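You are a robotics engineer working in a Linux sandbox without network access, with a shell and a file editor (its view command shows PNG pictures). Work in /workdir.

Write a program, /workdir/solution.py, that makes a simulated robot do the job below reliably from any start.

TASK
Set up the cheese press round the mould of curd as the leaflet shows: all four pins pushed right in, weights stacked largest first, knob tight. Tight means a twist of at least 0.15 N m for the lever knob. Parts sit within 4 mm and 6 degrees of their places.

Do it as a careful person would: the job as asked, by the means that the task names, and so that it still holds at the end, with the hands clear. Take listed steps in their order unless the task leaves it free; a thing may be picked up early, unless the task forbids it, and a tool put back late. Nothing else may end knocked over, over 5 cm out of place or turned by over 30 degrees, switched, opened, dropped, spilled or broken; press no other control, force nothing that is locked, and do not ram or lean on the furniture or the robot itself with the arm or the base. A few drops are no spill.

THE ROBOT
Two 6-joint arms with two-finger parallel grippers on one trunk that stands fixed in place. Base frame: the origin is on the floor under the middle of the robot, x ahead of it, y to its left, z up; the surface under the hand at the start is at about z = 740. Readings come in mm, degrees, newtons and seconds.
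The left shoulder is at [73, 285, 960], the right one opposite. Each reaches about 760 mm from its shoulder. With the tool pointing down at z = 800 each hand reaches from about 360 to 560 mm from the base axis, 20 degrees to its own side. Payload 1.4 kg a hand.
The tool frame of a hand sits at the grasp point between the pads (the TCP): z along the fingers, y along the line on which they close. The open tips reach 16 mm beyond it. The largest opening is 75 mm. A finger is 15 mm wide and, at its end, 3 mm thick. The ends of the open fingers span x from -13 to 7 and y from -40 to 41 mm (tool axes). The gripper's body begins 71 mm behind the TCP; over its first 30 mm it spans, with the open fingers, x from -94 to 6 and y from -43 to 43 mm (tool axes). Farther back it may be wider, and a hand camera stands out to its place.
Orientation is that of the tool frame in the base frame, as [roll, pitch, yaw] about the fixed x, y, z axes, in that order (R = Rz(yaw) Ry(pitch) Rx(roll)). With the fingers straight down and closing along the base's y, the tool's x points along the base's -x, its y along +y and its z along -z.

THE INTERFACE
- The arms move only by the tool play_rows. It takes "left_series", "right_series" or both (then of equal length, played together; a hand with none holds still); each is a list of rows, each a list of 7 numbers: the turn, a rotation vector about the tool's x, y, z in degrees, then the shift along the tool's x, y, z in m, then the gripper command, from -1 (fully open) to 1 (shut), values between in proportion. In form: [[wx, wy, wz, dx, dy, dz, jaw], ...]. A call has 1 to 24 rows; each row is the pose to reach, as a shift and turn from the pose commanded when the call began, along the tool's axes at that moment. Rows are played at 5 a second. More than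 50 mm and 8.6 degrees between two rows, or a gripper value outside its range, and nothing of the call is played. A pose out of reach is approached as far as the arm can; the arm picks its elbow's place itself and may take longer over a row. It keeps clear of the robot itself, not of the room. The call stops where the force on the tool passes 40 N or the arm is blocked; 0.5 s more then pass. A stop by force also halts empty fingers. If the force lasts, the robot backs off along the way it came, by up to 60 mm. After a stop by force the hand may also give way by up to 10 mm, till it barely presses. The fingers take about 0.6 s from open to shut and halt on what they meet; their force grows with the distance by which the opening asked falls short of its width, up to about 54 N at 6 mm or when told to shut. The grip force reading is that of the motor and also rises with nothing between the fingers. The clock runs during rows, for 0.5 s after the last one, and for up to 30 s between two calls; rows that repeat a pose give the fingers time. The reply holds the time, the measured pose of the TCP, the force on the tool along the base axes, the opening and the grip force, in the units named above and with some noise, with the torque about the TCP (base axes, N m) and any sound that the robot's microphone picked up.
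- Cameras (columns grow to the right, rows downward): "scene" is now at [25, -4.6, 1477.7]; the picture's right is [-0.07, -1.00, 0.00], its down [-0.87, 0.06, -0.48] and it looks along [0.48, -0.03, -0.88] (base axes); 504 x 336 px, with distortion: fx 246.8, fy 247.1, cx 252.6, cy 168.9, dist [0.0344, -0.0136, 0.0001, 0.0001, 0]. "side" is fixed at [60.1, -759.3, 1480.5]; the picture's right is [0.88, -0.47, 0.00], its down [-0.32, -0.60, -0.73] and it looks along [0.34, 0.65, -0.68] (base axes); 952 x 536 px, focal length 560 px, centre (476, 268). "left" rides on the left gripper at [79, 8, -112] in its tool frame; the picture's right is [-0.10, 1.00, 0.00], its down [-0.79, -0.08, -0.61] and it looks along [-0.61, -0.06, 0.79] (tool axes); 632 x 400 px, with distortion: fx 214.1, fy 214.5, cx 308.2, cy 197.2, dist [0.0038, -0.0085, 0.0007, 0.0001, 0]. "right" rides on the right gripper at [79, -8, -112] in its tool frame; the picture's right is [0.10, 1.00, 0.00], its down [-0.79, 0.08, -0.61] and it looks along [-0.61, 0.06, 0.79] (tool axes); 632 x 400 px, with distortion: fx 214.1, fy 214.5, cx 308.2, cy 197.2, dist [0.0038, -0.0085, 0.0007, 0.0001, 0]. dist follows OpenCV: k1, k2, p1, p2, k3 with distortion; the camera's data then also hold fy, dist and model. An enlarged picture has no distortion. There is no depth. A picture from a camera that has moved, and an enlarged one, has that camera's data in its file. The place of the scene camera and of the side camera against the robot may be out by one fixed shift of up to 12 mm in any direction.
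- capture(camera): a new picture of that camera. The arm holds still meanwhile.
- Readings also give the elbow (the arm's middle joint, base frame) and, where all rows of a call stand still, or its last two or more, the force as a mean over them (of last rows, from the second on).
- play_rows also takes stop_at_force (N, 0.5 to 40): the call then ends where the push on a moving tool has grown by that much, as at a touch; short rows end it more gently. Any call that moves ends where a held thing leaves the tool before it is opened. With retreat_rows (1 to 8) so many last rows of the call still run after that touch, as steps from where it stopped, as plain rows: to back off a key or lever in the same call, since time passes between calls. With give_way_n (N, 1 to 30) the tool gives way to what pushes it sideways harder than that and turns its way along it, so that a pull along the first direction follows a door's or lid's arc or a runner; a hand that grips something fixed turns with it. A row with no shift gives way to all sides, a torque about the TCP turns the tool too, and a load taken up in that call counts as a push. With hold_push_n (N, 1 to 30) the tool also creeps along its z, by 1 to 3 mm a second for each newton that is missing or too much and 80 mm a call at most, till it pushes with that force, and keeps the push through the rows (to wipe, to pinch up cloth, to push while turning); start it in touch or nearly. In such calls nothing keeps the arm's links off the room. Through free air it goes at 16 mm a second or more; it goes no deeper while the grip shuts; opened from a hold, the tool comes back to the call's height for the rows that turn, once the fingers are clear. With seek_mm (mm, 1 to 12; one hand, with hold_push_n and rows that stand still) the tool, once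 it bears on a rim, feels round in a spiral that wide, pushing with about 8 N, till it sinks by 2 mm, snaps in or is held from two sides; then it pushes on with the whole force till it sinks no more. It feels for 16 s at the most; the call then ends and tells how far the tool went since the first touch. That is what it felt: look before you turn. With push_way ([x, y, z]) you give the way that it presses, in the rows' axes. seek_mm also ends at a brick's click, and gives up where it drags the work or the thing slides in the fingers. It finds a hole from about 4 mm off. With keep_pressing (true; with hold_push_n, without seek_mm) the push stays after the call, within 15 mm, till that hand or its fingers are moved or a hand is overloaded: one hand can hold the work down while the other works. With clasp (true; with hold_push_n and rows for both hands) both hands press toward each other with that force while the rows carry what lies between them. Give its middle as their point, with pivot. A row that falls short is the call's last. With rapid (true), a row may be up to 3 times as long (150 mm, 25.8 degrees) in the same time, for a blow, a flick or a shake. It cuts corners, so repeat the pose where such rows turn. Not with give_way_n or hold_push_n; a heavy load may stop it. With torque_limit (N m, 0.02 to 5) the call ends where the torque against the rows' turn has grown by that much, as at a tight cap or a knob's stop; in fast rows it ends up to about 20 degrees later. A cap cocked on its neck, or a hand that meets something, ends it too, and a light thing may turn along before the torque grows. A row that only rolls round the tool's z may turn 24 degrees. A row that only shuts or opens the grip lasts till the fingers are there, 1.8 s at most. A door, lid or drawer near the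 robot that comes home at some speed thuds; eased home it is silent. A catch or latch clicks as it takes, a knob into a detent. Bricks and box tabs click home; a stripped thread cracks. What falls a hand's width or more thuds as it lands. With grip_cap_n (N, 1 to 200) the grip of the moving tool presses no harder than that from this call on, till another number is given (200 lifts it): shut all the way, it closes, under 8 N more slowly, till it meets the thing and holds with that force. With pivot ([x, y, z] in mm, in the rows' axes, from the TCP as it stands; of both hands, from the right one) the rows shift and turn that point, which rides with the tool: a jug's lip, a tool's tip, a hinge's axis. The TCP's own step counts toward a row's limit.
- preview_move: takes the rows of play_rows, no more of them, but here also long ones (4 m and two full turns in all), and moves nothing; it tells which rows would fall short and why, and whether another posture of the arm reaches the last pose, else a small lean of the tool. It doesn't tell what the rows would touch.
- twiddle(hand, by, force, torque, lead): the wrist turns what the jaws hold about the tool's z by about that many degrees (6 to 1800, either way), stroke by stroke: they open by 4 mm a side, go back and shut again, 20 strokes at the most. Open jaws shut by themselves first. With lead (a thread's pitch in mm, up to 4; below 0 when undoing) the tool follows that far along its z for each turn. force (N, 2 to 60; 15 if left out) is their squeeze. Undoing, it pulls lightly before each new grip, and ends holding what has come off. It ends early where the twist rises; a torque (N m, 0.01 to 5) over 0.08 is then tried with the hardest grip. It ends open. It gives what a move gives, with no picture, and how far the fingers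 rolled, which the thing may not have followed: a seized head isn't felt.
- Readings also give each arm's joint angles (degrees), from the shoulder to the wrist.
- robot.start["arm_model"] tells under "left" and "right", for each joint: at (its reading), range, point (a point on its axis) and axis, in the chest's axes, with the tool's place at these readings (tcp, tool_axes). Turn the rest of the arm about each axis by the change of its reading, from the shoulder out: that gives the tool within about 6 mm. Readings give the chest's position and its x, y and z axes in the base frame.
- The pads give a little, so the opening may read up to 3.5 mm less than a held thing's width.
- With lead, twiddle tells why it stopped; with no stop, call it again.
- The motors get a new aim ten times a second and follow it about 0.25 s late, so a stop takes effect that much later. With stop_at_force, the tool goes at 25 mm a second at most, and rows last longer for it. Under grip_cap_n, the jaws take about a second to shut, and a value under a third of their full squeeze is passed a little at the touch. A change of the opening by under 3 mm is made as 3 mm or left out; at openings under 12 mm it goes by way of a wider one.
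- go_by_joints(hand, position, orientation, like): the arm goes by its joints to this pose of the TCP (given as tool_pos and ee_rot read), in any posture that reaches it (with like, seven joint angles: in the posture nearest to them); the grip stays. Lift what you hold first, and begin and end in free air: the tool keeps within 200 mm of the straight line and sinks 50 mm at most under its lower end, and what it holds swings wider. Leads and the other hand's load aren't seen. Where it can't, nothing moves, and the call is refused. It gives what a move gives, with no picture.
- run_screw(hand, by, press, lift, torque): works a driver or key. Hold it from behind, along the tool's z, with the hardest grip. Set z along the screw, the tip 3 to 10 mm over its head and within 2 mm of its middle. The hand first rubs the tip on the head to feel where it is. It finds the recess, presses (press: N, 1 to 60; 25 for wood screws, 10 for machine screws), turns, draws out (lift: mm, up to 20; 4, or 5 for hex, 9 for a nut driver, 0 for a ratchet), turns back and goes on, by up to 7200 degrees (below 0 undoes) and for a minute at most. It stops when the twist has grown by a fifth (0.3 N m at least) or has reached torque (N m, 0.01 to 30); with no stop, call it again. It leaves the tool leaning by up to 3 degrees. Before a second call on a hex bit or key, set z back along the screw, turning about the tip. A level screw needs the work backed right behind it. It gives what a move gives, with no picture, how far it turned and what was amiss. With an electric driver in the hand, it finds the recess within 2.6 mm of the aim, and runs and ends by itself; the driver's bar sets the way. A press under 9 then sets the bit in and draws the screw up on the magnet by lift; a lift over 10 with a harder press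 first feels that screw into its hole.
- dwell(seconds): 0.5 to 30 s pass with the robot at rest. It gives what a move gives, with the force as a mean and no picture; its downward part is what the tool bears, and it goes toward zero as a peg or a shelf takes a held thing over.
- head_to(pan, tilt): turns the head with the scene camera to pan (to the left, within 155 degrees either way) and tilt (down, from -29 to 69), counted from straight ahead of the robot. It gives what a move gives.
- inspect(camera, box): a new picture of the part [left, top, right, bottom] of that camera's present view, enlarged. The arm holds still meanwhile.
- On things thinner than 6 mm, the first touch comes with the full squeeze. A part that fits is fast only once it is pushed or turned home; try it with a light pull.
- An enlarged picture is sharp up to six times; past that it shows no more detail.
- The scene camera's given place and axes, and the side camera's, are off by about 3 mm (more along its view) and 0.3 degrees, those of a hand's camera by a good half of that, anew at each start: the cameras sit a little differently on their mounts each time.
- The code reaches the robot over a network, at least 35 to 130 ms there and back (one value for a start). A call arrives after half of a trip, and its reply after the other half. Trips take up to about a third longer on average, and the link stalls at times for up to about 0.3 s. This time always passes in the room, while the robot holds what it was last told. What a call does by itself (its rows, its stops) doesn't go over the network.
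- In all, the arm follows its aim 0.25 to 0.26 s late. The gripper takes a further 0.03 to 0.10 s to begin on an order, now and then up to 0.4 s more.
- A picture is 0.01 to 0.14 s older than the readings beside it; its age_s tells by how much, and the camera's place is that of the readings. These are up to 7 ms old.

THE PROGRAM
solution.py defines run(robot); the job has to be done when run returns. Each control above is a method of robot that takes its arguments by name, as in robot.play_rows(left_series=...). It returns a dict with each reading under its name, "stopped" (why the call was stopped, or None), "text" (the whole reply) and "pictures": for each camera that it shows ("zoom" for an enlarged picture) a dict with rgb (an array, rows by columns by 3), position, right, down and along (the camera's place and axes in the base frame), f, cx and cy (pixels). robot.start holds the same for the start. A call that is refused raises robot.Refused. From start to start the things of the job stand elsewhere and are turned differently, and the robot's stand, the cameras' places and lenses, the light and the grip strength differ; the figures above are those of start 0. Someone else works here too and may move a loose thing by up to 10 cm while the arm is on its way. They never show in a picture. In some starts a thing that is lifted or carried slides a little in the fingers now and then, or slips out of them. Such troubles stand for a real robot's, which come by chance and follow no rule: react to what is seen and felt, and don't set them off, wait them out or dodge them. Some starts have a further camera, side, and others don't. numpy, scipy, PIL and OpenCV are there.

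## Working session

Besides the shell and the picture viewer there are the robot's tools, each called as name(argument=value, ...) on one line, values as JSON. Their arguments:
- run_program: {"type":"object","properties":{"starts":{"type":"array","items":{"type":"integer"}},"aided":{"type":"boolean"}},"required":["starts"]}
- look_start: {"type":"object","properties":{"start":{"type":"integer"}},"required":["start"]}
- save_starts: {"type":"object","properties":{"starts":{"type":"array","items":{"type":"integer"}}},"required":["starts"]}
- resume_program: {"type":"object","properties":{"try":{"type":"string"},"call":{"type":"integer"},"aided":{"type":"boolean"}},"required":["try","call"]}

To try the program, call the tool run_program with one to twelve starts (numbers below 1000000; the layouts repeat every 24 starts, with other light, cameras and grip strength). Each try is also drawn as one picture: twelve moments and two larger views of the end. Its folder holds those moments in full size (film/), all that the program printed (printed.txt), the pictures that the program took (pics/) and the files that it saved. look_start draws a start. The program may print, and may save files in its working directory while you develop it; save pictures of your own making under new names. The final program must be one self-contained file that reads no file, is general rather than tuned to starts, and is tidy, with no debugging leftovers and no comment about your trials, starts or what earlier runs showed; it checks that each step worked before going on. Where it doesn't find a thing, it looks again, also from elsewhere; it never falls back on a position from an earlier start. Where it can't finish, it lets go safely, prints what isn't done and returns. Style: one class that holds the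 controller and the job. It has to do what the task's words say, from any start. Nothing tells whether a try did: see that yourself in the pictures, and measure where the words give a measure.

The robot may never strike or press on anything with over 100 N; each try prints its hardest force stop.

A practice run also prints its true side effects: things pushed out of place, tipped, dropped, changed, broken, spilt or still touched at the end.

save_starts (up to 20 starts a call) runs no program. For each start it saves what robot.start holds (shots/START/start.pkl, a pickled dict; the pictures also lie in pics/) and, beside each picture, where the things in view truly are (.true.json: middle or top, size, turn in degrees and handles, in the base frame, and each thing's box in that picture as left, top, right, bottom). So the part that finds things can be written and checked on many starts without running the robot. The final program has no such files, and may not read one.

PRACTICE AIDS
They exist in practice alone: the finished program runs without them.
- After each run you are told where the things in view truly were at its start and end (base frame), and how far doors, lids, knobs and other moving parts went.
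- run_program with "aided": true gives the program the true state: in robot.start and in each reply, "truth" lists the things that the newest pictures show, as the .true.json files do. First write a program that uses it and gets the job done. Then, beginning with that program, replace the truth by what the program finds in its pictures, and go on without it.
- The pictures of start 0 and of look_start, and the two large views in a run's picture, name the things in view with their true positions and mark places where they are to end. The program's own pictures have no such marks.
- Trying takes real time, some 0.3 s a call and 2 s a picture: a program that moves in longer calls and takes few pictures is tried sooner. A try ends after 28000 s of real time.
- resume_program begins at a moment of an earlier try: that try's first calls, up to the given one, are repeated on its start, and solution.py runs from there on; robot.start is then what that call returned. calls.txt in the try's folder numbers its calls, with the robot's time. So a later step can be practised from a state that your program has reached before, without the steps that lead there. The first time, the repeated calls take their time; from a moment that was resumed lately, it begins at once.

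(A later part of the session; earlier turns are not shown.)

```bash
cd /workdir && cat src/a_geom.py src/b_parts.py
```

```text
"""Sets up a lever cheese press with two soft arms.

The parts are known by their shapes. Their outlines are fitted to the pictures of the head's camera to lay
out the table, and to those of the hands' cameras to tell where a hand and what it holds truly are.
Lengths are in mm, poses are 4 x 4 matrices in the base frame, angles are in degrees unless said otherwise.
"""
import contextlib
import itertools
from types import SimpleNamespace as Record

import cv2
import numpy as np
from scipy.ndimage import distance_transform_edt
from scipy.sparse.csgraph import dijkstra
from scipy.spatial import ConvexHull
from scipy.spatial.transform import Rotation

X, Y, Z = np.eye(3)
TABLE = 740.0
Trouble = type("Trouble", (Exception,), {"__doc__": "A step went wrong and has to be taken up anew."})


# ---------------------------------------------------------------------------------------------- poses

def unit(v):
    return v / (np.linalg.norm(v, axis=-1, keepdims=True) + 1e-12)


def turn(vector):
    """The matrix of a rotation vector given in degrees."""
    return cv2.Rodrigues(np.radians(np.asarray(vector, float)))[0]


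def turn_of(matrix):
    return Rotation.from_matrix(matrix[:3, :3]).as_rotvec(degrees=True)


def pose(position=(0, 0, 0), rotation=None):
    result = np.eye(4)
    result[:3, 3] = position
    if rotation is not None:
        result[:3, :3] = rotation
    return result


def upright(position, yaw=0.0):
    return pose(position, turn(Z * yaw))


def inverse(a):
    return pose(-a[:3, :3].T @ a[:3, 3], a[:3, :3].T)


def carry(a, points):
    return np.asarray(points, float) @ a[:3, :3].T + a[:3, 3]


def shifted(a, by):
    return pose(a[:3, 3] + by, a[:3, :3])


def about(centre, vector):
    """The motion that turns by a rotation vector about a point."""
    rotation = turn(vector)
    return pose(centre - rotation @ centre, rotation)


def between(a, b, share):
    return pose(a[:3, 3] + share * (b[:3, 3] - a[:3, 3]), turn(share * turn_of(b @ inverse(a))) @ a[:3, :3])


def apart(a, b):
    """The distance and the angle between two poses."""
    return np.linalg.norm(a[:3, 3] - b[:3, 3]), np.linalg.norm(turn_of(a @ inverse(b)))


def bearing(vector):
    return np.degrees(np.arctan2(vector[1], vector[0]))


def wrap(angle, period=360.0):
    return (angle + period / 2) % period - period / 2


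def angle_between(a, b):
    return np.degrees(np.arccos(np.clip(unit(a) @ unit(b), -1, 1)))


# --------------------------------------------------------------------------------------------- shapes

# Colours are given against the table's: brightness, red over blue and green over both, in logarithms.
COLOURS = dict(table=(0, 0, 0), room=(0.2, 0.4, 0.03), wood=(0, 0.6, 0.04), brown=(-0.3, 0.57, -0.14),
               white=(0, 0.35, 0), steel=(0.15, 0.17, -0.03), curd=(0.1, 0.55, 0.08), black=(-0.45, 0.06, -0.05),
               red=(-0.2, 0.7, -0.42), green=(-0.2, 0.04, 0.33), yellow=(0.12, 0.62, 0.16),
               shiny=(0.15, 0.17, -0.03))
COLOUR = {name: index for index, name in enumerate(COLOURS)}


def hull(corners, colour="black"):
    planes = np.unique(ConvexHull(corners).equations.round(6), axis=0)
    return Record(planes=planes, corners=np.asarray(corners, float), colour=COLOUR[colour], straight=False, rounded=0)


def block(x, y, z, colour="black", rounded=0.0):
    """A box by its spans; a single number is a width about zero."""
    spans = [sorted(s) if np.ndim(s) else [-s / 2, s / 2] for s in (x, y, z)]
    planes = np.array([[*(sign * axis), -sign * span[sign > 0]]
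                       for axis, span in zip(np.eye(3), spans) for sign in (-1, 1)])
    return Record(planes=planes, corners=np.array(list(itertools.product(*spans)), float),
                  colour=COLOUR[colour], straight=True, rounded=rounded)


def rod(radius, span, colour="black", at=(0, 0, 0), axis=Z, rounded=(0, 0)):
    """A cylinder along an axis through a point; the rims of its two ends may be rounded."""
    side = Y if axis[0] else X
    frame = pose(at, np.c_[side, np.cross(axis, side), axis])
    corners = carry(frame, list(itertools.product((-radius, radius), (-radius, radius), span)))
    return Record(planes=None, radius=radius, span=span, frame=frame, back=inverse(frame), rounded=rounded,
                  corners=corners, colour=COLOUR[colour])


def piece_distance(piece, points):
    if piece.planes is not None:
        over = piece.planes[:, :3] @ points.T + piece.planes[:, 3:]
        if not piece.straight:
            return over.max(0)
    else:
        x, y, z = piece.back[:3, :3] @ points.T + piece.back[:3, 3:]
        over = np.array([np.sqrt(x * x + y * y) - piece.radius, np.maximum(piece.span[0] - z, z - piece.span[1])])
    return np.sqrt((np.maximum(over, 0) ** 2).sum(0)) + np.minimum(over.max(0), 0)


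def distance(form, points):
    """The signed distance of points from a shape, in the shape's own axes."""
    result = np.min([piece_distance(piece, points) for piece in form.pieces], axis=0)
    for cut in form.cuts:
        result = np.maximum(result, -piece_distance(cut, points))
    return result


def piece_crossing(piece, origin, rays):
    """Where rays enter and leave a convex piece; they miss it where entering comes later."""
    if piece.planes is not None:
        rate = piece.planes[:, :3] @ rays.T + 1e-12
        at = -(piece.planes @ np.r_[origin, 1])[:, None] / rate
        return np.where(rate < 0, at, -np.inf).max(0), np.where(rate > 0, at, np.inf).min(0)
    start, way = carry(piece.back, origin), piece.back[:3, :3] @ rays.T + 1e-12
    square, along = (way[:2] ** 2).sum(0), start[:2] @ way[:2]
    gap = along ** 2 - square * (start[:2] @ start[:2] - piece.radius ** 2)
    root = np.sqrt(np.maximum(gap, 0))
    ends = (np.array(piece.span)[:, None] - start[2]) / way[2]
    enter, leave = np.maximum((-along - root) / square, ends.min(0)), np.minimum((root - along) / square, ends.max(0))
    return np.where(gap > 0, enter, np.inf), leave


def cast(things, origin, rays):
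    """How far each unit ray goes, and the colour that it meets."""
    reach = np.where(rays[:, 2] < -0.05, (TABLE - origin[2]) / np.minimum(rays[:, 2], -0.05), 1e4)
    colour = np.where(reach < 1e4, COLOUR["table"], COLOUR["room"])
    reach = np.full(len(rays), 1e4)
    for thing in things:
        form, start, way = thing.form, carry(inverse(thing.pose), origin), rays @ thing.pose[:3, :3]
        toward = form.centre - start
        near = np.flatnonzero(toward @ toward - (way @ toward) ** 2 < form.radius ** 2)
        if not len(near):
            continue
        way = way[near]
        gaps = [piece_crossing(cut, start, way) for cut in form.cuts]
        for piece in form.pieces:
            enter, leave = piece_crossing(piece, start, way)
            for gap_in, gap_out in gaps:
                enter = np.where((gap_in <= enter) & (enter < gap_out), gap_out, enter)
            first = (enter < leave) & (enter > 0) & (enter < reach[near])
            reach[near[first]], colour[near[first]] = enter[first], piece.colour
    return reach, colour


def steps(low, high, spacing):
    count = max(1, round((high - low) / spacing))
    return low + (np.arange(count) + 0.5) * (high - low) / count


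def piece_edges(piece, spacing):
    """Points on a piece's edges, each with the edge's direction, its two faces' normals and its rounding."""
    rows = []
    if piece.planes is None:
        axes = piece.frame[:3, :3]
        for end, rounded, face in zip(piece.span, piece.rounded, (-Z, Z)):
            for angle in steps(0, 2 * np.pi, min(spacing / piece.radius, 0.3)):
                out = np.array([np.cos(angle), np.sin(angle), 0])
                rows.append(np.r_[carry(piece.frame, out * piece.radius + Z * end), axes @ np.cross(Z, out),
                                  axes @ out, axes @ face, rounded])
    else:
        touching = np.abs(piece.corners @ piece.planes[:, :3].T + piece.planes[:, 3]) < 1e-2
        for i, j in itertools.combinations(range(len(piece.planes)), 2):
            ends, faces = piece.corners[touching[:, i] & touching[:, j]], piece.planes[[i, j], :3]
            if len(ends) == 2 and faces[0] @ faces[1] < 0.8:
                way, length = unit(ends[1] - ends[0]), np.linalg.norm(ends[1] - ends[0])
                rows += [np.r_[ends[0] + along * way, way, *faces, piece.rounded] for along in steps(0, length, spacing)]
    return np.array(rows, float).reshape(-1, 13)


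def shape(pieces, cuts=(), rims=(), spacing=1.5):
    """A solid made of pieces less cuts, with points along its true edges; rims add only their edges."""
    form = Record(pieces=list(pieces), cuts=list(cuts), spacing=spacing)
    corners = np.vstack([piece.corners for piece in pieces])
    form.low, form.high = corners.min(0), corners.max(0)
    form.centre, form.radius = (form.low + form.high) / 2, np.linalg.norm(form.high - form.low) / 2
    rows = np.vstack([piece_edges(piece, spacing) for piece in [*pieces, *cuts, *rims]])
    filled = sum(distance(form, rows[:, :3] + 0.2 * (i * rows[:, 6:9] + j * rows[:, 9:12])) < 0
                 for i in (-1, 1) for j in (-1, 1))
    rows[filled != 1, 12] = 0
    form.edges = rows[filled % 2 == 1]
    return form


def outline(form, eye):
    """A shape's edges as seen from the eye: points as if sharp, points as rounded, and directions."""
    sharp, tangent, rounded = form.edges[:, :3], form.edges[:, 3:6], form.edges[:, 12:]
    corner = form.edges[:, 6:9] + form.edges[:, 9:12]
    grazing = unit(np.cross(sharp - eye, tangent))
    lean = (grazing * corner).sum(1, keepdims=True)
    bulge = np.where(np.abs(lean) > 1, grazing * np.sign(lean), unit(corner))
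    rows = [np.c_[sharp, sharp + rounded * (bulge - corner), tangent][((np.abs(lean) > 1) | (rounded < 2))[:, 0]]]
    for piece in form.pieces:
        if piece.planes is None:
            local, axes = carry(piece.back, eye), piece.frame[:3, :3]
            spread = np.arccos(min(piece.radius / (np.hypot(*local[:2]) + 1e-9), 1))
            heights = steps(piece.span[0] + piece.rounded[0], piece.span[1] - piece.rounded[1], form.spacing)
            for angle in np.arctan2(local[1], local[0]) + np.array([-spread, spread]):
                out = np.array([np.cos(angle), np.sin(angle), 0])
                line = carry(piece.frame, out * piece.radius + np.outer(heights, Z))
                line = line[np.abs(distance(form, line + 0.2 * axes @ out) - 0.2) < 0.1]
                rows.append(np.c_[line, line, np.tile(axes[:, 2], (len(line), 1))])
    return np.split(np.vstack(rows), 3, axis=1)


# ---------------------------------------------------------------------------------------------- parts
# Each part has its origin in the middle of its underside. The frame's x runs toward the long end of its base,
# and its front, where the pins go in, faces its -y. A pin has its origin in its middle, and x toward its tip.

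BASE_TOP, SHOULDER, POST_TOP = 30.0, 134.0, 220.0
POSTS, AXIS = (-115.0, 55.0), -30.0
HOLES = ((POSTS[0], 158.0), (POSTS[1], 158.0), (POSTS[0], 188.5), (POSTS[1], 206.8))
PIVOT, SPINDLE, LEVER_HEIGHT = -93.8, 141.2, 20.0
THREAD_START, THREAD_END = 75.0, 68.0  # the knob's underside above the lever's
WEIGHTS = dict(black=28.0, red=25.0, green=22.0, yellow=19.0)
BASE = [(x, y, BASE_TOP) for x in (-160, 160) for y in (-75, 75)]
MASS = dict(frame=1.1, pan=0.12, mould=0.25, follower=0.05, bar=0.11, pin=0.04, plunger=0.02, lever=0.15, knob=0.03,
            black=0.22, red=0.17, green=0.13, yellow=0.1)
MASS_CENTRE = dict(frame=(-6, 0, 33), lever=(-12, 0, 12), pin=(-14, 0, 0))
FINGER = np.array([(-62, -84, 27), (-38, -38, 20), (-8, -16, 7.5), (16, -4, 2.5)])  # z, least x and thickness


def frame_shape():
    pieces, cuts, rims = [block(320, 150, (0, BASE_TOP), "wood", 3.0)], [], []
    for x, floor in zip(POSTS, (178, 167.5)):
        span = (x - 12, x + 12)
        pieces += [block(span, 44, (BASE_TOP, SHOULDER), "wood", 1.2), block(span, 30, (SHOULDER, floor), "wood", 0.3)]
        pieces += [block(span, (9 * side, 15 * side), (floor, POST_TOP), "wood", 0.3) for side in (-1, 1)]
    pieces += [rod(4, (BASE_TOP, 36.4), "brown", (AXIS + i, j, 0), rounded=(0, 1.9))
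               for i, j in itertools.product((-44.7, 44.7), repeat=2)]
    for x, z in HOLES:
        cuts.append(rod(4.7, (-30, 30), at=(x, 0, z), axis=Y))
        rims += [rod(4.7, (-half, half), at=(x, 0, z), axis=Y) for half in (9, 15)]
    return shape(pieces, cuts, rims, spacing=2.0)


def cup_shape(radius, height, floor, colour):
    return shape([rod(radius, (0, height), colour)], [rod(radius - 3.2, (floor, 99))], [rod(radius - 3.2, (-9, height))])


def bar_shape():
    holes = [[rod(10.6, z)] + [block((x - 12.6, x + 12.6), 31.2, z) for x in (-85, 85)] for z in ((-9, 30), (0, 18))]
    return shape([block(220, 50, (0, 18), "brown", 0.3)], *holes)


def lever_shape():
    beam, end = (0, LEVER_HEIGHT), (SPINDLE, 0, 0)
    return shape([block((-157.5, -106.8), 30, (0, 36), "brown", 1.5), block((-106.8, SPINDLE), 16, beam, "brown", 1.0),
                  block((-81.2, -73.2), 26, beam, "brown", 1.0), rod(16, beam, "brown", end),
                  rod(5, (LEVER_HEIGHT, 68), "steel", end), rod(4, (68, 82), "steel", end, rounded=(0, 0.7))],
                 *[[rod(4.6, (-half, half), at=(PIVOT, 0, 10), axis=Y)] for half in (20, 8)])


def knob_shape():
    lobes = [rod(5.05, (17, 29), at=turn(Z * angle) @ X * 11.65, rounded=(1, 1)) for angle in range(0, 360, 60)]
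    return shape([rod(8.7, (0, 17)), rod(13.8, (17, 29), rounded=(1, 1)), *lobes], spacing=1.0)


def pin_shape():
    """The tip's edge is counted several times over, as it tells more than the long sides."""
    form = shape([rod(8, (-35, -21.5), "steel", axis=X, rounded=(0.9, 0.9)),
                  rod(4, (-21.5, 35), "shiny", axis=X, rounded=(0, 1.9))], spacing=1.0)
    form.edges = np.repeat(form.edges, np.where(form.edges[:, 0] > 30, 5, 1), axis=0)
    return form


SHAPES = dict(
    frame=frame_shape(), bar=bar_shape(), lever=lever_shape(), pin=pin_shape(), knob=knob_shape(),
    pan=cup_shape(58, 20, 4, "steel"), mould=cup_shape(42, 70, 40, "white"),
    follower=shape([rod(38, (0, 10), "wood", rounded=(1.4, 1.4)), rod(17, (10, 42), "wood")],
                   [rod(10.6, (32, 99))], [rod(10.6, (-9, 42))]),
    plunger=shape([rod(10, (0, 74), "wood", rounded=(1.7, 1.7))]),
    rack=shape([block((-20, 34), 165, (0, 4), "wood")]),
    leaflet=shape([hull([(x, y, z) for y in (-210, 210) for x, z in ((0, 0), (140, 0), (140, 263))], "white")], spacing=6.0),
    unseen=shape([block((360, 900), 1600, (TABLE, 965))], spacing=500),
    robot=shape([block((-95, 168), 856, (780, 848)), rod(45, (840, 1500), at=(-45, 0, 0)),
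                 *[rod(50, (840, 1010), at=(60, y, 0)) for y in (-300, 300)]], spacing=500),
    **{name: shape([rod(radius, (0, 12), name)], [rod(5.6, (-9, 20))], [rod(5.6, (0, 12))], spacing=1.0)
       for name, radius in WEIGHTS.items()})


RACK_PLACES = [pose((0, y, 9)) for y in (-62.3, -20.8, 20.8, 62.3)]
SHAPES["full rack"] = shape([block((-20, 34), 165, (0, 4), "wood")] + [
    rod(radius, span, "steel", place[:3, 3], X) for place in RACK_PLACES for radius, span in ((8, (-35, -21.5)), (4, (-21.5, 35)))])


def hand_shape(opening, spacing=50.0):
    """The fingers and the gripper's body in tool axes."""
    pieces = [block((-94, 6), 86, (-101, -71)), block((-94, 6), opening + 54, (-74, -62))]
    for side in (-1, 1):
        rings = [[(x, side * (opening / 2 + y), z) for x in (low, 6) for y in (0, thick)] for z, low, thick in FINGER]
        pieces += [hull(near + far) for near, far in zip(rings, rings[1:])]
    return shape(pieces, spacing=spacing)
```

```bash
cd /workdir && cat src/c_vision.py src/f_search.py
```

```text
# --------------------------------------------------------------------------------------------- vision

FEATURES = np.array([[0.25, 0.25, 0.25], [0.7, 0.0, -0.7], [-0.5, 1.0, -0.5]])


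def contrast_table():
    """For each pair of colours, the way in which the features must change from one to the other, if known."""
    values = np.array(list(COLOURS.values()), float)
    change = values[None] - values[:, None]
    dark = np.arange(len(values)) == COLOUR["black"]
    change[..., 0] *= np.where(dark[None] | dark[:, None], 1.0, 0.15)
    shiny, woods = COLOUR["shiny"], [COLOUR["wood"], COLOUR["brown"]]
    change[woods, shiny, 0], change[shiny, woods, 0] = 0.7, -0.7
    return np.where(np.linalg.norm(change, axis=-1, keepdims=True) > 0.3, unit(change), 0.0)


CONTRAST = contrast_table()


def make_view(picture):
    rgb = picture["rgb"].astype(np.float32)
    axes = Rotation.from_matrix(np.c_[picture["right"], picture["down"], picture["along"]]).as_matrix()
    return Record(pose=pose(picture["position"], axes), rgb=rgb, size=np.array(rgb.shape[1::-1]), slopes={},
                  focal=np.array([picture["f"], picture.get("fy", picture["f"])]),
                  middle=np.array([picture["cx"], picture["cy"]]) - 0.5, bend=picture.get("dist", np.zeros(5)))


def project(view, points):
    """Pixels and depths of points."""
    local = carry(inverse(view.pose), points)
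    flat = np.clip(local[..., :2] / np.maximum(local[..., 2:], 1.0), -2, 2)
    square = np.minimum((flat ** 2).sum(-1, keepdims=True), 3.4)
    flat = flat * (1 + view.bend[0] * square + view.bend[1] * square ** 2) \
        + 2 * flat * (flat @ view.bend[[3, 2]])[..., None] + square * view.bend[[3, 2]]
    return flat * view.focal + view.middle, local[..., 2]


def zoom_box(view, points, least):
    """The part of a view that shows the points, no smaller than a share of it."""
    pixels = project(view, points)[0]
    low, high = pixels.min(0), pixels.max(0)
    half = view.size / 2 * np.clip(((high - low + 16) / view.size).max(), least, 1)
    middle = np.clip((low + high) / 2, half, view.size - half)
    return [int(value) for value in np.r_[middle - half, middle + half]]


def slopes(view, blur):
    """The picture's slopes along its columns and rows, in features and relative to its brightness."""
    if blur not in view.slopes:
        smooth = cv2.GaussianBlur(view.rgb, (0, 0), blur)
        level = cv2.GaussianBlur(view.rgb.mean(2), (0, 0), 2.5 * blur)[..., None] + 25
        features = smooth @ FEATURES.T.astype(np.float32)
        view.slopes[blur] = [cv2.Sobel(features, cv2.CV_32F, *way) * (blur + 0.5) * 0.3 / level
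                             for way in ((1, 0), (0, 1))]
    return view.slopes[blur]


def response(view, edges, pixels, blur):
    """How strongly the picture shows each edge at each of its pixels (edges by trials by 2)."""
    grid = pixels.astype(np.float32)
    across, down = [cv2.remap(image, grid, None, cv2.INTER_LINEAR) for image in slopes(view, blur)]
    change = across * edges.normal[:, None, :1] + down * edges.normal[:, None, 1:]
    along = down * edges.normal[:, None, :1] - across * edges.normal[:, None, 1:]
    known = edges.contrast.any(1)[:, None]
    strength = np.where(known, (change * edges.contrast[:, None]).sum(2), 0.7 * np.linalg.norm(change, axis=2))
    return np.maximum(strength - 0.5 * np.linalg.norm(along, axis=2), 0)


def visible_edges(view, things, screens, gap=3.0):
    """Points on the things' edges that the view should show, about gap pixels apart."""
    eye, rows = view.pose[:3, 3], []
    for index, thing in enumerate(things):
        sharp, own, tangents = outline(thing.form, carry(inverse(thing.pose), eye))
        points, ways = carry(thing.pose, sharp), tangents @ thing.pose[:3, :3].T
        pixels, depth = project(view, points)
        length = np.linalg.norm(project(view, points + ways * thing.form.spacing)[0] - pixels, axis=1)
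        keep = (depth > 20) & (pixels > 3).all(1) & (pixels < view.size - 4).all(1)
        keep &= (np.arange(len(own)) * 0.618 % 1 < length / gap) & (length * depth > 0.2 * view.focal[0])
        rows.append(np.c_[own, tangents, points, ways, depth, np.full(len(own), index)][keep])
    rows = np.vstack(rows)
    sight = rows[:, 6:9] - eye
    span = np.linalg.norm(sight, axis=1)
    aside = unit(np.cross(sight, rows[:, 9:12])) * (1.2 * rows[:, 12:13] / view.focal[0])
    reach, colour = cast([*things, *screens], eye, unit(np.vstack([sight, sight - aside, sight + aside])))
    reach, colour = reach.reshape(3, -1), colour.reshape(3, -1)
    keep = (reach[0] > span - 1.5 - 2.5 * np.sqrt(np.linalg.norm(aside, axis=1))) & (reach.min(0) > span - 15)
    edges = Record(own=rows[keep, :3], tangent=rows[keep, 3:6], owner=rows[keep, 13].astype(int),
                   contrast=CONTRAST[colour[1, keep], colour[2, keep]])
    place_edges(view, things, edges)
    return edges


def place_edges(view, things, edges):
    poses = np.array([thing.pose for thing in things])[edges.owner]
    edges.point = np.einsum("nij,nj->ni", poses[:, :3, :3], edges.own) + poses[:, :3, 3]
    ways = np.einsum("nij,nj->ni", poses[:, :3, :3], edges.tangent)
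    edges.pixel, edges.depth = project(view, edges.point)
    along = unit(project(view, edges.point + 0.3 * ways)[0] - edges.pixel)
    edges.normal = np.c_[-along[:, 1], along[:, 0]]


def freedom(members, centre, turns, shifts, axes=np.eye(3)):
    """Lets things or views move together; turns and shifts say how far that is likely, about or along each axis."""
    spread = np.diag(np.r_[np.broadcast_to(turns, 3), np.broadcast_to(shifts, 3)].astype(float))
    return Record(members=members, centre=np.array(centre, float),
                  modes=np.kron(np.eye(2), axes) @ spread[:, spread.any(0)])


def pixel_rates(view, things, edges, freedoms):
    """How the edges' pixels move with each mode of each freedom (edges by 2 by modes)."""
    local = carry(inverse(view.pose), edges.point)
    lens = np.zeros((len(local), 2, 3))
    lens[:, 0, 0], lens[:, 1, 1], lens[:, :, 2] = 1, 1, -local[:, :2] / local[:, 2:]
    lens = lens * (view.focal / local[:, 2:])[..., None] @ view.pose[:3, :3].T
    blocks = []
    for free in freedoms:
        moves = np.array([any(item is member for member in free.members) for item in [*things, view]], float)
        arm = (edges.point - free.centre)[:, None]
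        motion = np.cross(np.radians(free.modes[:3].T)[None], arm) + free.modes[3:].T
        blocks.append(lens @ motion.transpose(0, 2, 1) * (moves[edges.owner] - moves[-1])[:, None, None])
    return np.concatenate(blocks, axis=2)


def apply_step(freedoms, step):
    for free in freedoms:
        twist, step = free.modes @ step[:free.modes.shape[1]], step[free.modes.shape[1]:]
        motion = shifted(about(free.centre, twist[:3]), twist[3:])
        for member in free.members:
            member.pose = motion @ member.pose


def rough_step(view, things, screens, freedoms):
    """The move within the freedoms that lays the edges best on the picture, by ever narrower random trials."""
    edges = visible_edges(view, things, screens, gap=6.0)
    size = sum(free.modes.shape[1] for free in freedoms)
    keep = pixel_rates(view, things, edges, freedoms).any((1, 2))
    if keep.sum() < 8:
        return np.zeros(size)
    keep &= np.arange(len(keep)) * 0.382 % 1 < 260 / keep.sum()
    edges = Record(**{name: values[keep] for name, values in vars(edges).items()})
    rates = pixel_rates(view, things, edges, freedoms).astype(np.float32)
    power, ways = np.linalg.eigh(np.einsum("nai,naj->ij", rates, rates) / len(rates))
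    rng, trials = np.random.default_rng(0), np.zeros((1, size))
    for blur, count, reach in ((3.0, 1500, np.inf), (3.0, 500, 4.0), (1.5, 500, 2.5), (1.5, 400, 1.2)):
        spread = ways * np.minimum(reach / np.sqrt(np.maximum(power, 1e-9)), 1.2 if reach == np.inf else 0.5)
        fresh = trials[rng.integers(len(trials), size=count)] + rng.normal(size=(count, size)) @ spread.T
        trials = np.vstack([trials, fresh])
        strength = response(view, edges, edges.pixel[:, None] + (rates @ trials.T).transpose(0, 2, 1), blur)
        score = (strength / (strength + 0.1)).mean(0) - 0.002 * (trials ** 2).sum(1)
        trials = trials[np.argsort(-score)[:12]]
    return trials[0]


def edge_peaks(view, edges, width):
    """The four likeliest places of each edge along its normal, with their weights."""
    offsets = np.arange(-width, width + 0.1, 0.5)
    strength = response(view, edges, edges.pixel[:, None] + offsets[:, None] * edges.normal[:, None], 0.7)
    before, here, after = strength[:, :-2], strength[:, 1:-1], strength[:, 2:]
    weight = np.where((here > before) & (here >= after) & (here > 0.02), here ** 2 / (here ** 2 + 0.005), 0)
    place = offsets[1:-1] + 0.25 * (after - before) / np.maximum(2 * here - before - after, 1e-6)
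    best = np.argsort(-weight, axis=1)[:, :4]
    return np.take_along_axis(place, best, 1), np.take_along_axis(weight, best, 1)


def fit(views, things, freedoms, screens=(), rough=0, widths=(8, 4, 2.5)):
    """Moves things and views within their freedoms till the edges lie on the pictures.

    The first few freedoms, as many as rough says, are searched widely one by one before all are refined together.
    Gives each thing the number of its edge points in view and the share of them that the pictures bear out,
    and returns the covariance of the modes.
    """
    size = sum(free.modes.shape[1] for free in freedoms)
    total, firmness = np.zeros(size), np.eye(size)
    for free, first in zip(freedoms[:rough], np.cumsum([0] + [free.modes.shape[1] for free in freedoms])):
        step = rough_step(views[0], things, screens, [free])
        apply_step([free], step)
        total[first:first + len(step)] = step
    for width in widths:
        seen = [(view, visible_edges(view, things, screens)) for view in views]
        seen = [(view, edges) for view, edges in seen if len(edges.owner)]
        if not seen:
            for thing in things:
                thing.seen, thing.support = 0, 0.0
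            return firmness
        rates = np.vstack([np.einsum("na,nai->ni", edges.normal, pixel_rates(view, things, edges, freedoms))
                           for view, edges in seen])
        place, weight = map(np.vstack, zip(*[edge_peaks(view, edges, width) for view, edges in seen]))
        step = np.zeros(size)
        for spread in np.geomspace(width / 2, max(width / 6, 0.6), 10):
            miss = place - (rates @ step)[:, None]
            share = weight * np.exp(-0.5 * (miss / spread) ** 2)
            share /= (share.sum(1, keepdims=True) + 0.15) * 4 * spread ** 2
            firmness = rates.T @ (rates * share.sum(1, keepdims=True)) + np.eye(size)
            step += np.linalg.solve(firmness, rates.T @ (share * miss).sum(1) - total - step)
        apply_step(freedoms, step)
        total += step
    owner = np.concatenate([edges.owner for _, edges in seen])
    borne = (weight * (np.abs(place - (rates @ step)[:, None]) < 1.0)).max(1)
    for index, thing in enumerate(things):
        thing.seen = int((owner == index).sum())
        thing.support = borne[owner == index].sum() / max(thing.seen, 1)
    return np.linalg.inv(firmness)


# ------------------------------------------------------------------------------------------ searching

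WORK_AREA, CELL = np.array([(130, -830), (900, 830)]), 3.0


def in_view(view, points, margin=0):
    pixels, depth = project(view, points)
    return (depth > 20) & (pixels > margin).all(-1) & (pixels < view.size - 1 - margin).all(-1)


def within(lines, points, margin):
    return (points[..., :2] @ lines[:, :2].T + lines[:, 2]).max(-1) < -margin


def grid(area, height):
    xs, ys = np.meshgrid(*[np.arange(low, high, CELL) for low, high in area.T], indexing="ij")
    return np.stack([xs, ys, 0 * xs + TABLE + height], -1)


def colour_shares(view):
    """For each pixel, how well it goes with each colour."""
    if not hasattr(view, "shares"):
        features = np.log(cv2.GaussianBlur(view.rgb, (0, 0), 0.7) + 10) @ FEATURES.T.astype(np.float32)
        points = grid(np.array([(250, -600), (650, 600)]), 0)[::4, ::4]
        columns, rows = project(view, points[in_view(view, points)])[0].astype(int).T
        samples = features[rows, columns]
        blue = samples[(samples[:, 1] < -0.1) & (samples[:, 0] > 3.2)]
        features -= np.median(blue, 0) if len(blue) > 50 else (3.76, -0.26, 0)
        view.shares = []
        for mean in np.array(list(COLOURS.values()), np.float32):
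            spread = np.float32([0.27, 0.075, 0.03]) + np.abs(mean) * np.float32([0, 0.12, 0.2])
            seen, hue = features / spread, mean[1:] / spread[1:]
            depth = np.clip(seen[..., 1:] @ hue / (hue @ hue + 1e-6), 0.9, 1.6 if abs(mean[2]) > 0.3 else 1.15)
            miss = (seen[..., 0] - mean[0] / spread[0]) ** 2 + ((seen[..., 1:] - depth[..., None] * hue) ** 2).sum(-1)
            share = np.exp(-0.25 * miss)
            share = share ** 2 / (share + view.shares[0] + 1e-3) if view.shares else share
            view.shares.append(share.astype(np.float16))
    return view.shares


def covered(view, things, floor=0.0):
    """The pixels that the things take up where they rise over a height above the table."""
    mask = np.zeros(view.size[::-1], np.uint8)
    for thing in things:
        for piece in thing.form.pieces:
            corners = carry(thing.pose, piece.corners if piece.planes is not None else carry(piece.frame, [
                (piece.radius * np.cos(a), piece.radius * np.sin(a), z) for a in np.arange(16) * np.pi / 8 for z in piece.span]))
            pixels, depth = project(view, corners)
            if depth.min() > 5 and corners[:, 2].max() > TABLE + floor + 1:
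                cv2.fillConvexPoly(mask, cv2.convexHull(pixels.round().astype(np.int32)), 1)
    return cv2.dilate(mask, np.ones((3, 3))) > 0


def plan_view(views, masks, area, height, colour, unknown=0.6):
    """A colour's share over a level plane; later views go over earlier ones, and hidden places count as unknown."""
    points = grid(area, height)
    result = np.full(points.shape[:2], unknown / 2, np.float32)
    for view, mask in zip(views, masks):
        shares = np.where(mask, np.float32(unknown), colour_shares(view)[colour].astype(np.float32))
        found = cv2.remap(shares, project(view, points)[0].astype(np.float32), None, cv2.INTER_LINEAR)
        result = np.where(in_view(view, points), found, result)
    return result


def template(form, lie):
    """Points over a shape as it lies and round it: their places, the shape's height there, colours and weights."""
    spacing = np.clip(form.radius / 16, 2.5, 12)
    xs = np.arange(-2 * form.radius - 14, 2 * form.radius + 14, spacing)
    points = np.stack(np.meshgrid(xs, xs, 0), -1).reshape(-1, 3)
    rays = unit(points - Z * 7500)
    reach, colours = cast([Record(form=form, pose=shifted(lie, TABLE * Z))], Z * (TABLE + 7500), rays)
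    inside = reach < 1e4
    away, nearest = distance_transform_edt(~inside.reshape(len(xs), -1), spacing, return_indices=True)
    heights = (7500 + reach * rays[:, 2])[(nearest[0] * len(xs) + nearest[1]).ravel()]
    points[:, 2] = np.where(heights > 100, heights.round(-2), (heights / 6).round() * 6)
    rows = []
    for chosen, weight in ((inside, 0.6), ((away > 3) & (away < 6 + spacing), 0.4)):
        chosen = np.random.default_rng(0).permutation(np.flatnonzero(chosen))[:60]
        rows.append(np.c_[points[chosen], colours[chosen], np.full(len(chosen), weight / len(chosen))])
    return np.vstack(rows)


def likely_places(views, form, lie, yaws, known, floor, count):
    """The poses on a floor at which a shape goes best with the pictures' colours, with their scores."""
    rows, masks, layers = template(form, lie), [covered(view, known, floor.height) for view in views], {}
    pad = int(np.hypot(rows[:, 0], rows[:, 1]).max() / CELL) + 2
    size, corner = np.array(grid(floor.area, 0).shape[:2]), floor.area[0]
    wider = np.array([corner - pad * CELL, corner + (size + pad) * CELL])
    allowed = within(floor.lines, grid(wider, 0), -10)
    for colour in np.unique(rows[:, 3]):
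        around = colour == COLOUR["table"]
        sought = (floor.colour, 0.6) if around else (int(colour), 0.1)
        low = plan_view(views, masks, wider, floor.height, *sought)
        for height in np.unique(rows[rows[:, 3] == colour, 2]):
            high = plan_view(views, masks, wider, floor.height + height, *sought)
            layers[height, colour] = np.maximum(low, high) if around else np.sqrt(low * high) * allowed
    best, turned = np.zeros(size, np.float32), np.zeros(size)
    for yaw in yaws:
        score = np.zeros(size, np.float32)
        cells = (rows[:, :3] @ turn(Z * yaw)[:2].T / CELL).round().astype(int) + pad
        for (i, j), (height, colour, weight) in zip(cells, rows[:, 2:]):
            score += np.float32(weight) * layers[height, colour][i:i + size[0], j:j + size[1]]
        turned[score > best] = yaw
        best = np.maximum(best, score)
    found = []
    for _ in range(count):
        i, j = np.unravel_index(best.argmax(), size)
        found.append((best[i, j], upright(np.r_[corner + CELL * np.array([i, j]), TABLE + floor.height], turned[i, j]) @ lie))
        cv2.circle(best, (int(j), int(i)), int(max(form.radius / 8, 14) / CELL), 0, -1)
    return found


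def try_out(views, form, place, known, turns, shifts):
    """Fits a shape near a pose to the view that shows it best."""
    thing = Record(form=form, pose=place)
    points = carry(place, list(itertools.product(*zip(form.low, form.high))))
    view = max(views, key=lambda v: (in_view(v, points).sum(), v.focal[0]))
    fit([view], [thing], [freedom([thing], carry(place, form.centre), turns, shifts)], known, 1, (4, 2.5))
    thing.support *= min(thing.seen / 15, 1)
    return thing


def search(views, kind, known, floor, tumble=0):
    """Looks for a thing on a floor among the known ones; gives its likeliest pose and how sure that is."""
    form, best, plain = SHAPES[kind], Record(score=0, pose=None), kind in ROUND and tumble % 180 == 0
    yaws = [0] if plain else range(-30, 31, 3) if kind == "leaflet" else range(0, 360, 5 if form.radius > 60 else 15)
    places = likely_places(views, form, lying(kind, tumble), yaws, known, floor, 5)
    turns = 0 if plain and kind != "knob" else min(500 / form.radius, 10)
    for share, place in places:
        if share < 0.75 * places[0][0] or best.score > share + 0.6:
            break
        for yaw in dict(knob=(0, 30), frame=(0, 180), lever=(0, 180)).get(kind, (0,)):
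            thing = try_out(views, form, place @ upright((0, 0, 0), yaw), known, (0, 0, turns), (5, 5, 0))
            if share + thing.support > best.score:
                best = Record(score=share + thing.support, pose=thing.pose, share=share, askew=tumble != 0)
    return best


def search_widely(views, kind, known, floors):
    """Looks for a part in every way that it can lie on the floors, also propped on something."""
    finds = []
    for floor, tumble in itertools.product(floors, [0] + (TUMBLES[kind].angles if kind in TUMBLES else [])):
        finds.append(search(views, kind, known, floor, tumble))
        finds[-1].score -= 0.06 * (tumble != 0) + 0.1 * (floor.height > 0)
    for found in sorted(finds, key=lambda found: -found.score)[:2]:
        if found.pose is not None and kind != "frame":
            thing = try_out(views, SHAPES[kind], shifted(found.pose, 6 * Z), known, (8, 8, 3), (5, 5, 8))
            finds.append(Record(score=found.share + thing.support - 0.2, pose=thing.pose, askew=True))
    return max(finds, key=lambda found: found.score)


def floor_over(points, height, colour):
    """A level surface that things can lie on, by points that span it."""
    return Record(lines=ConvexHull(points).equations, area=np.array([points.min(0), points.max(0)]), height=height,
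                  colour=COLOUR[colour])


def table_top(views):
    """The part of the table that the pictures show."""
    masks = [np.zeros(view.size[::-1], bool) for view in views]
    blue = (plan_view(views, masks, WORK_AREA, 0, COLOUR["table"]) > 0.5).astype(np.uint8)
    _, labels, stats, _ = cv2.connectedComponentsWithStats(cv2.morphologyEx(blue, cv2.MORPH_OPEN, np.ones((5, 5))))
    large = 1 + np.flatnonzero(stats[1:, cv2.CC_STAT_AREA] > 2000)
    return floor_over(WORK_AREA[0] + CELL * np.argwhere(np.isin(labels, large)), 0, "table")


def strangers(views, known, table):
    """Tall obstacles over the large patches of the table that neither show its colour nor are explained."""
    points, masks = grid(WORK_AREA, 0), [covered(view, known) for view in views]
    odd = (plan_view(views, masks, WORK_AREA, 0, COLOUR["table"]) < 0.02) & within(table.lines, points, 10)
    count, labels = cv2.connectedComponents(cv2.morphologyEx(odd.astype(np.uint8), cv2.MORPH_OPEN, np.ones((9, 9))))
    patches = [points[labels == k] for k in range(1, count) if (labels == k).sum() * CELL ** 2 > 2500]
    rims = [cv2.boxPoints(cv2.minAreaRect(patch[:, :2].astype(np.float32))).round() for patch in patches]
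    return [Record(kind="stranger", pose=pose(), form=shape(
        [hull([(*corner, z) for corner in rim for z in (TABLE, TABLE + 280)])], spacing=500)) for rim in rims]
```

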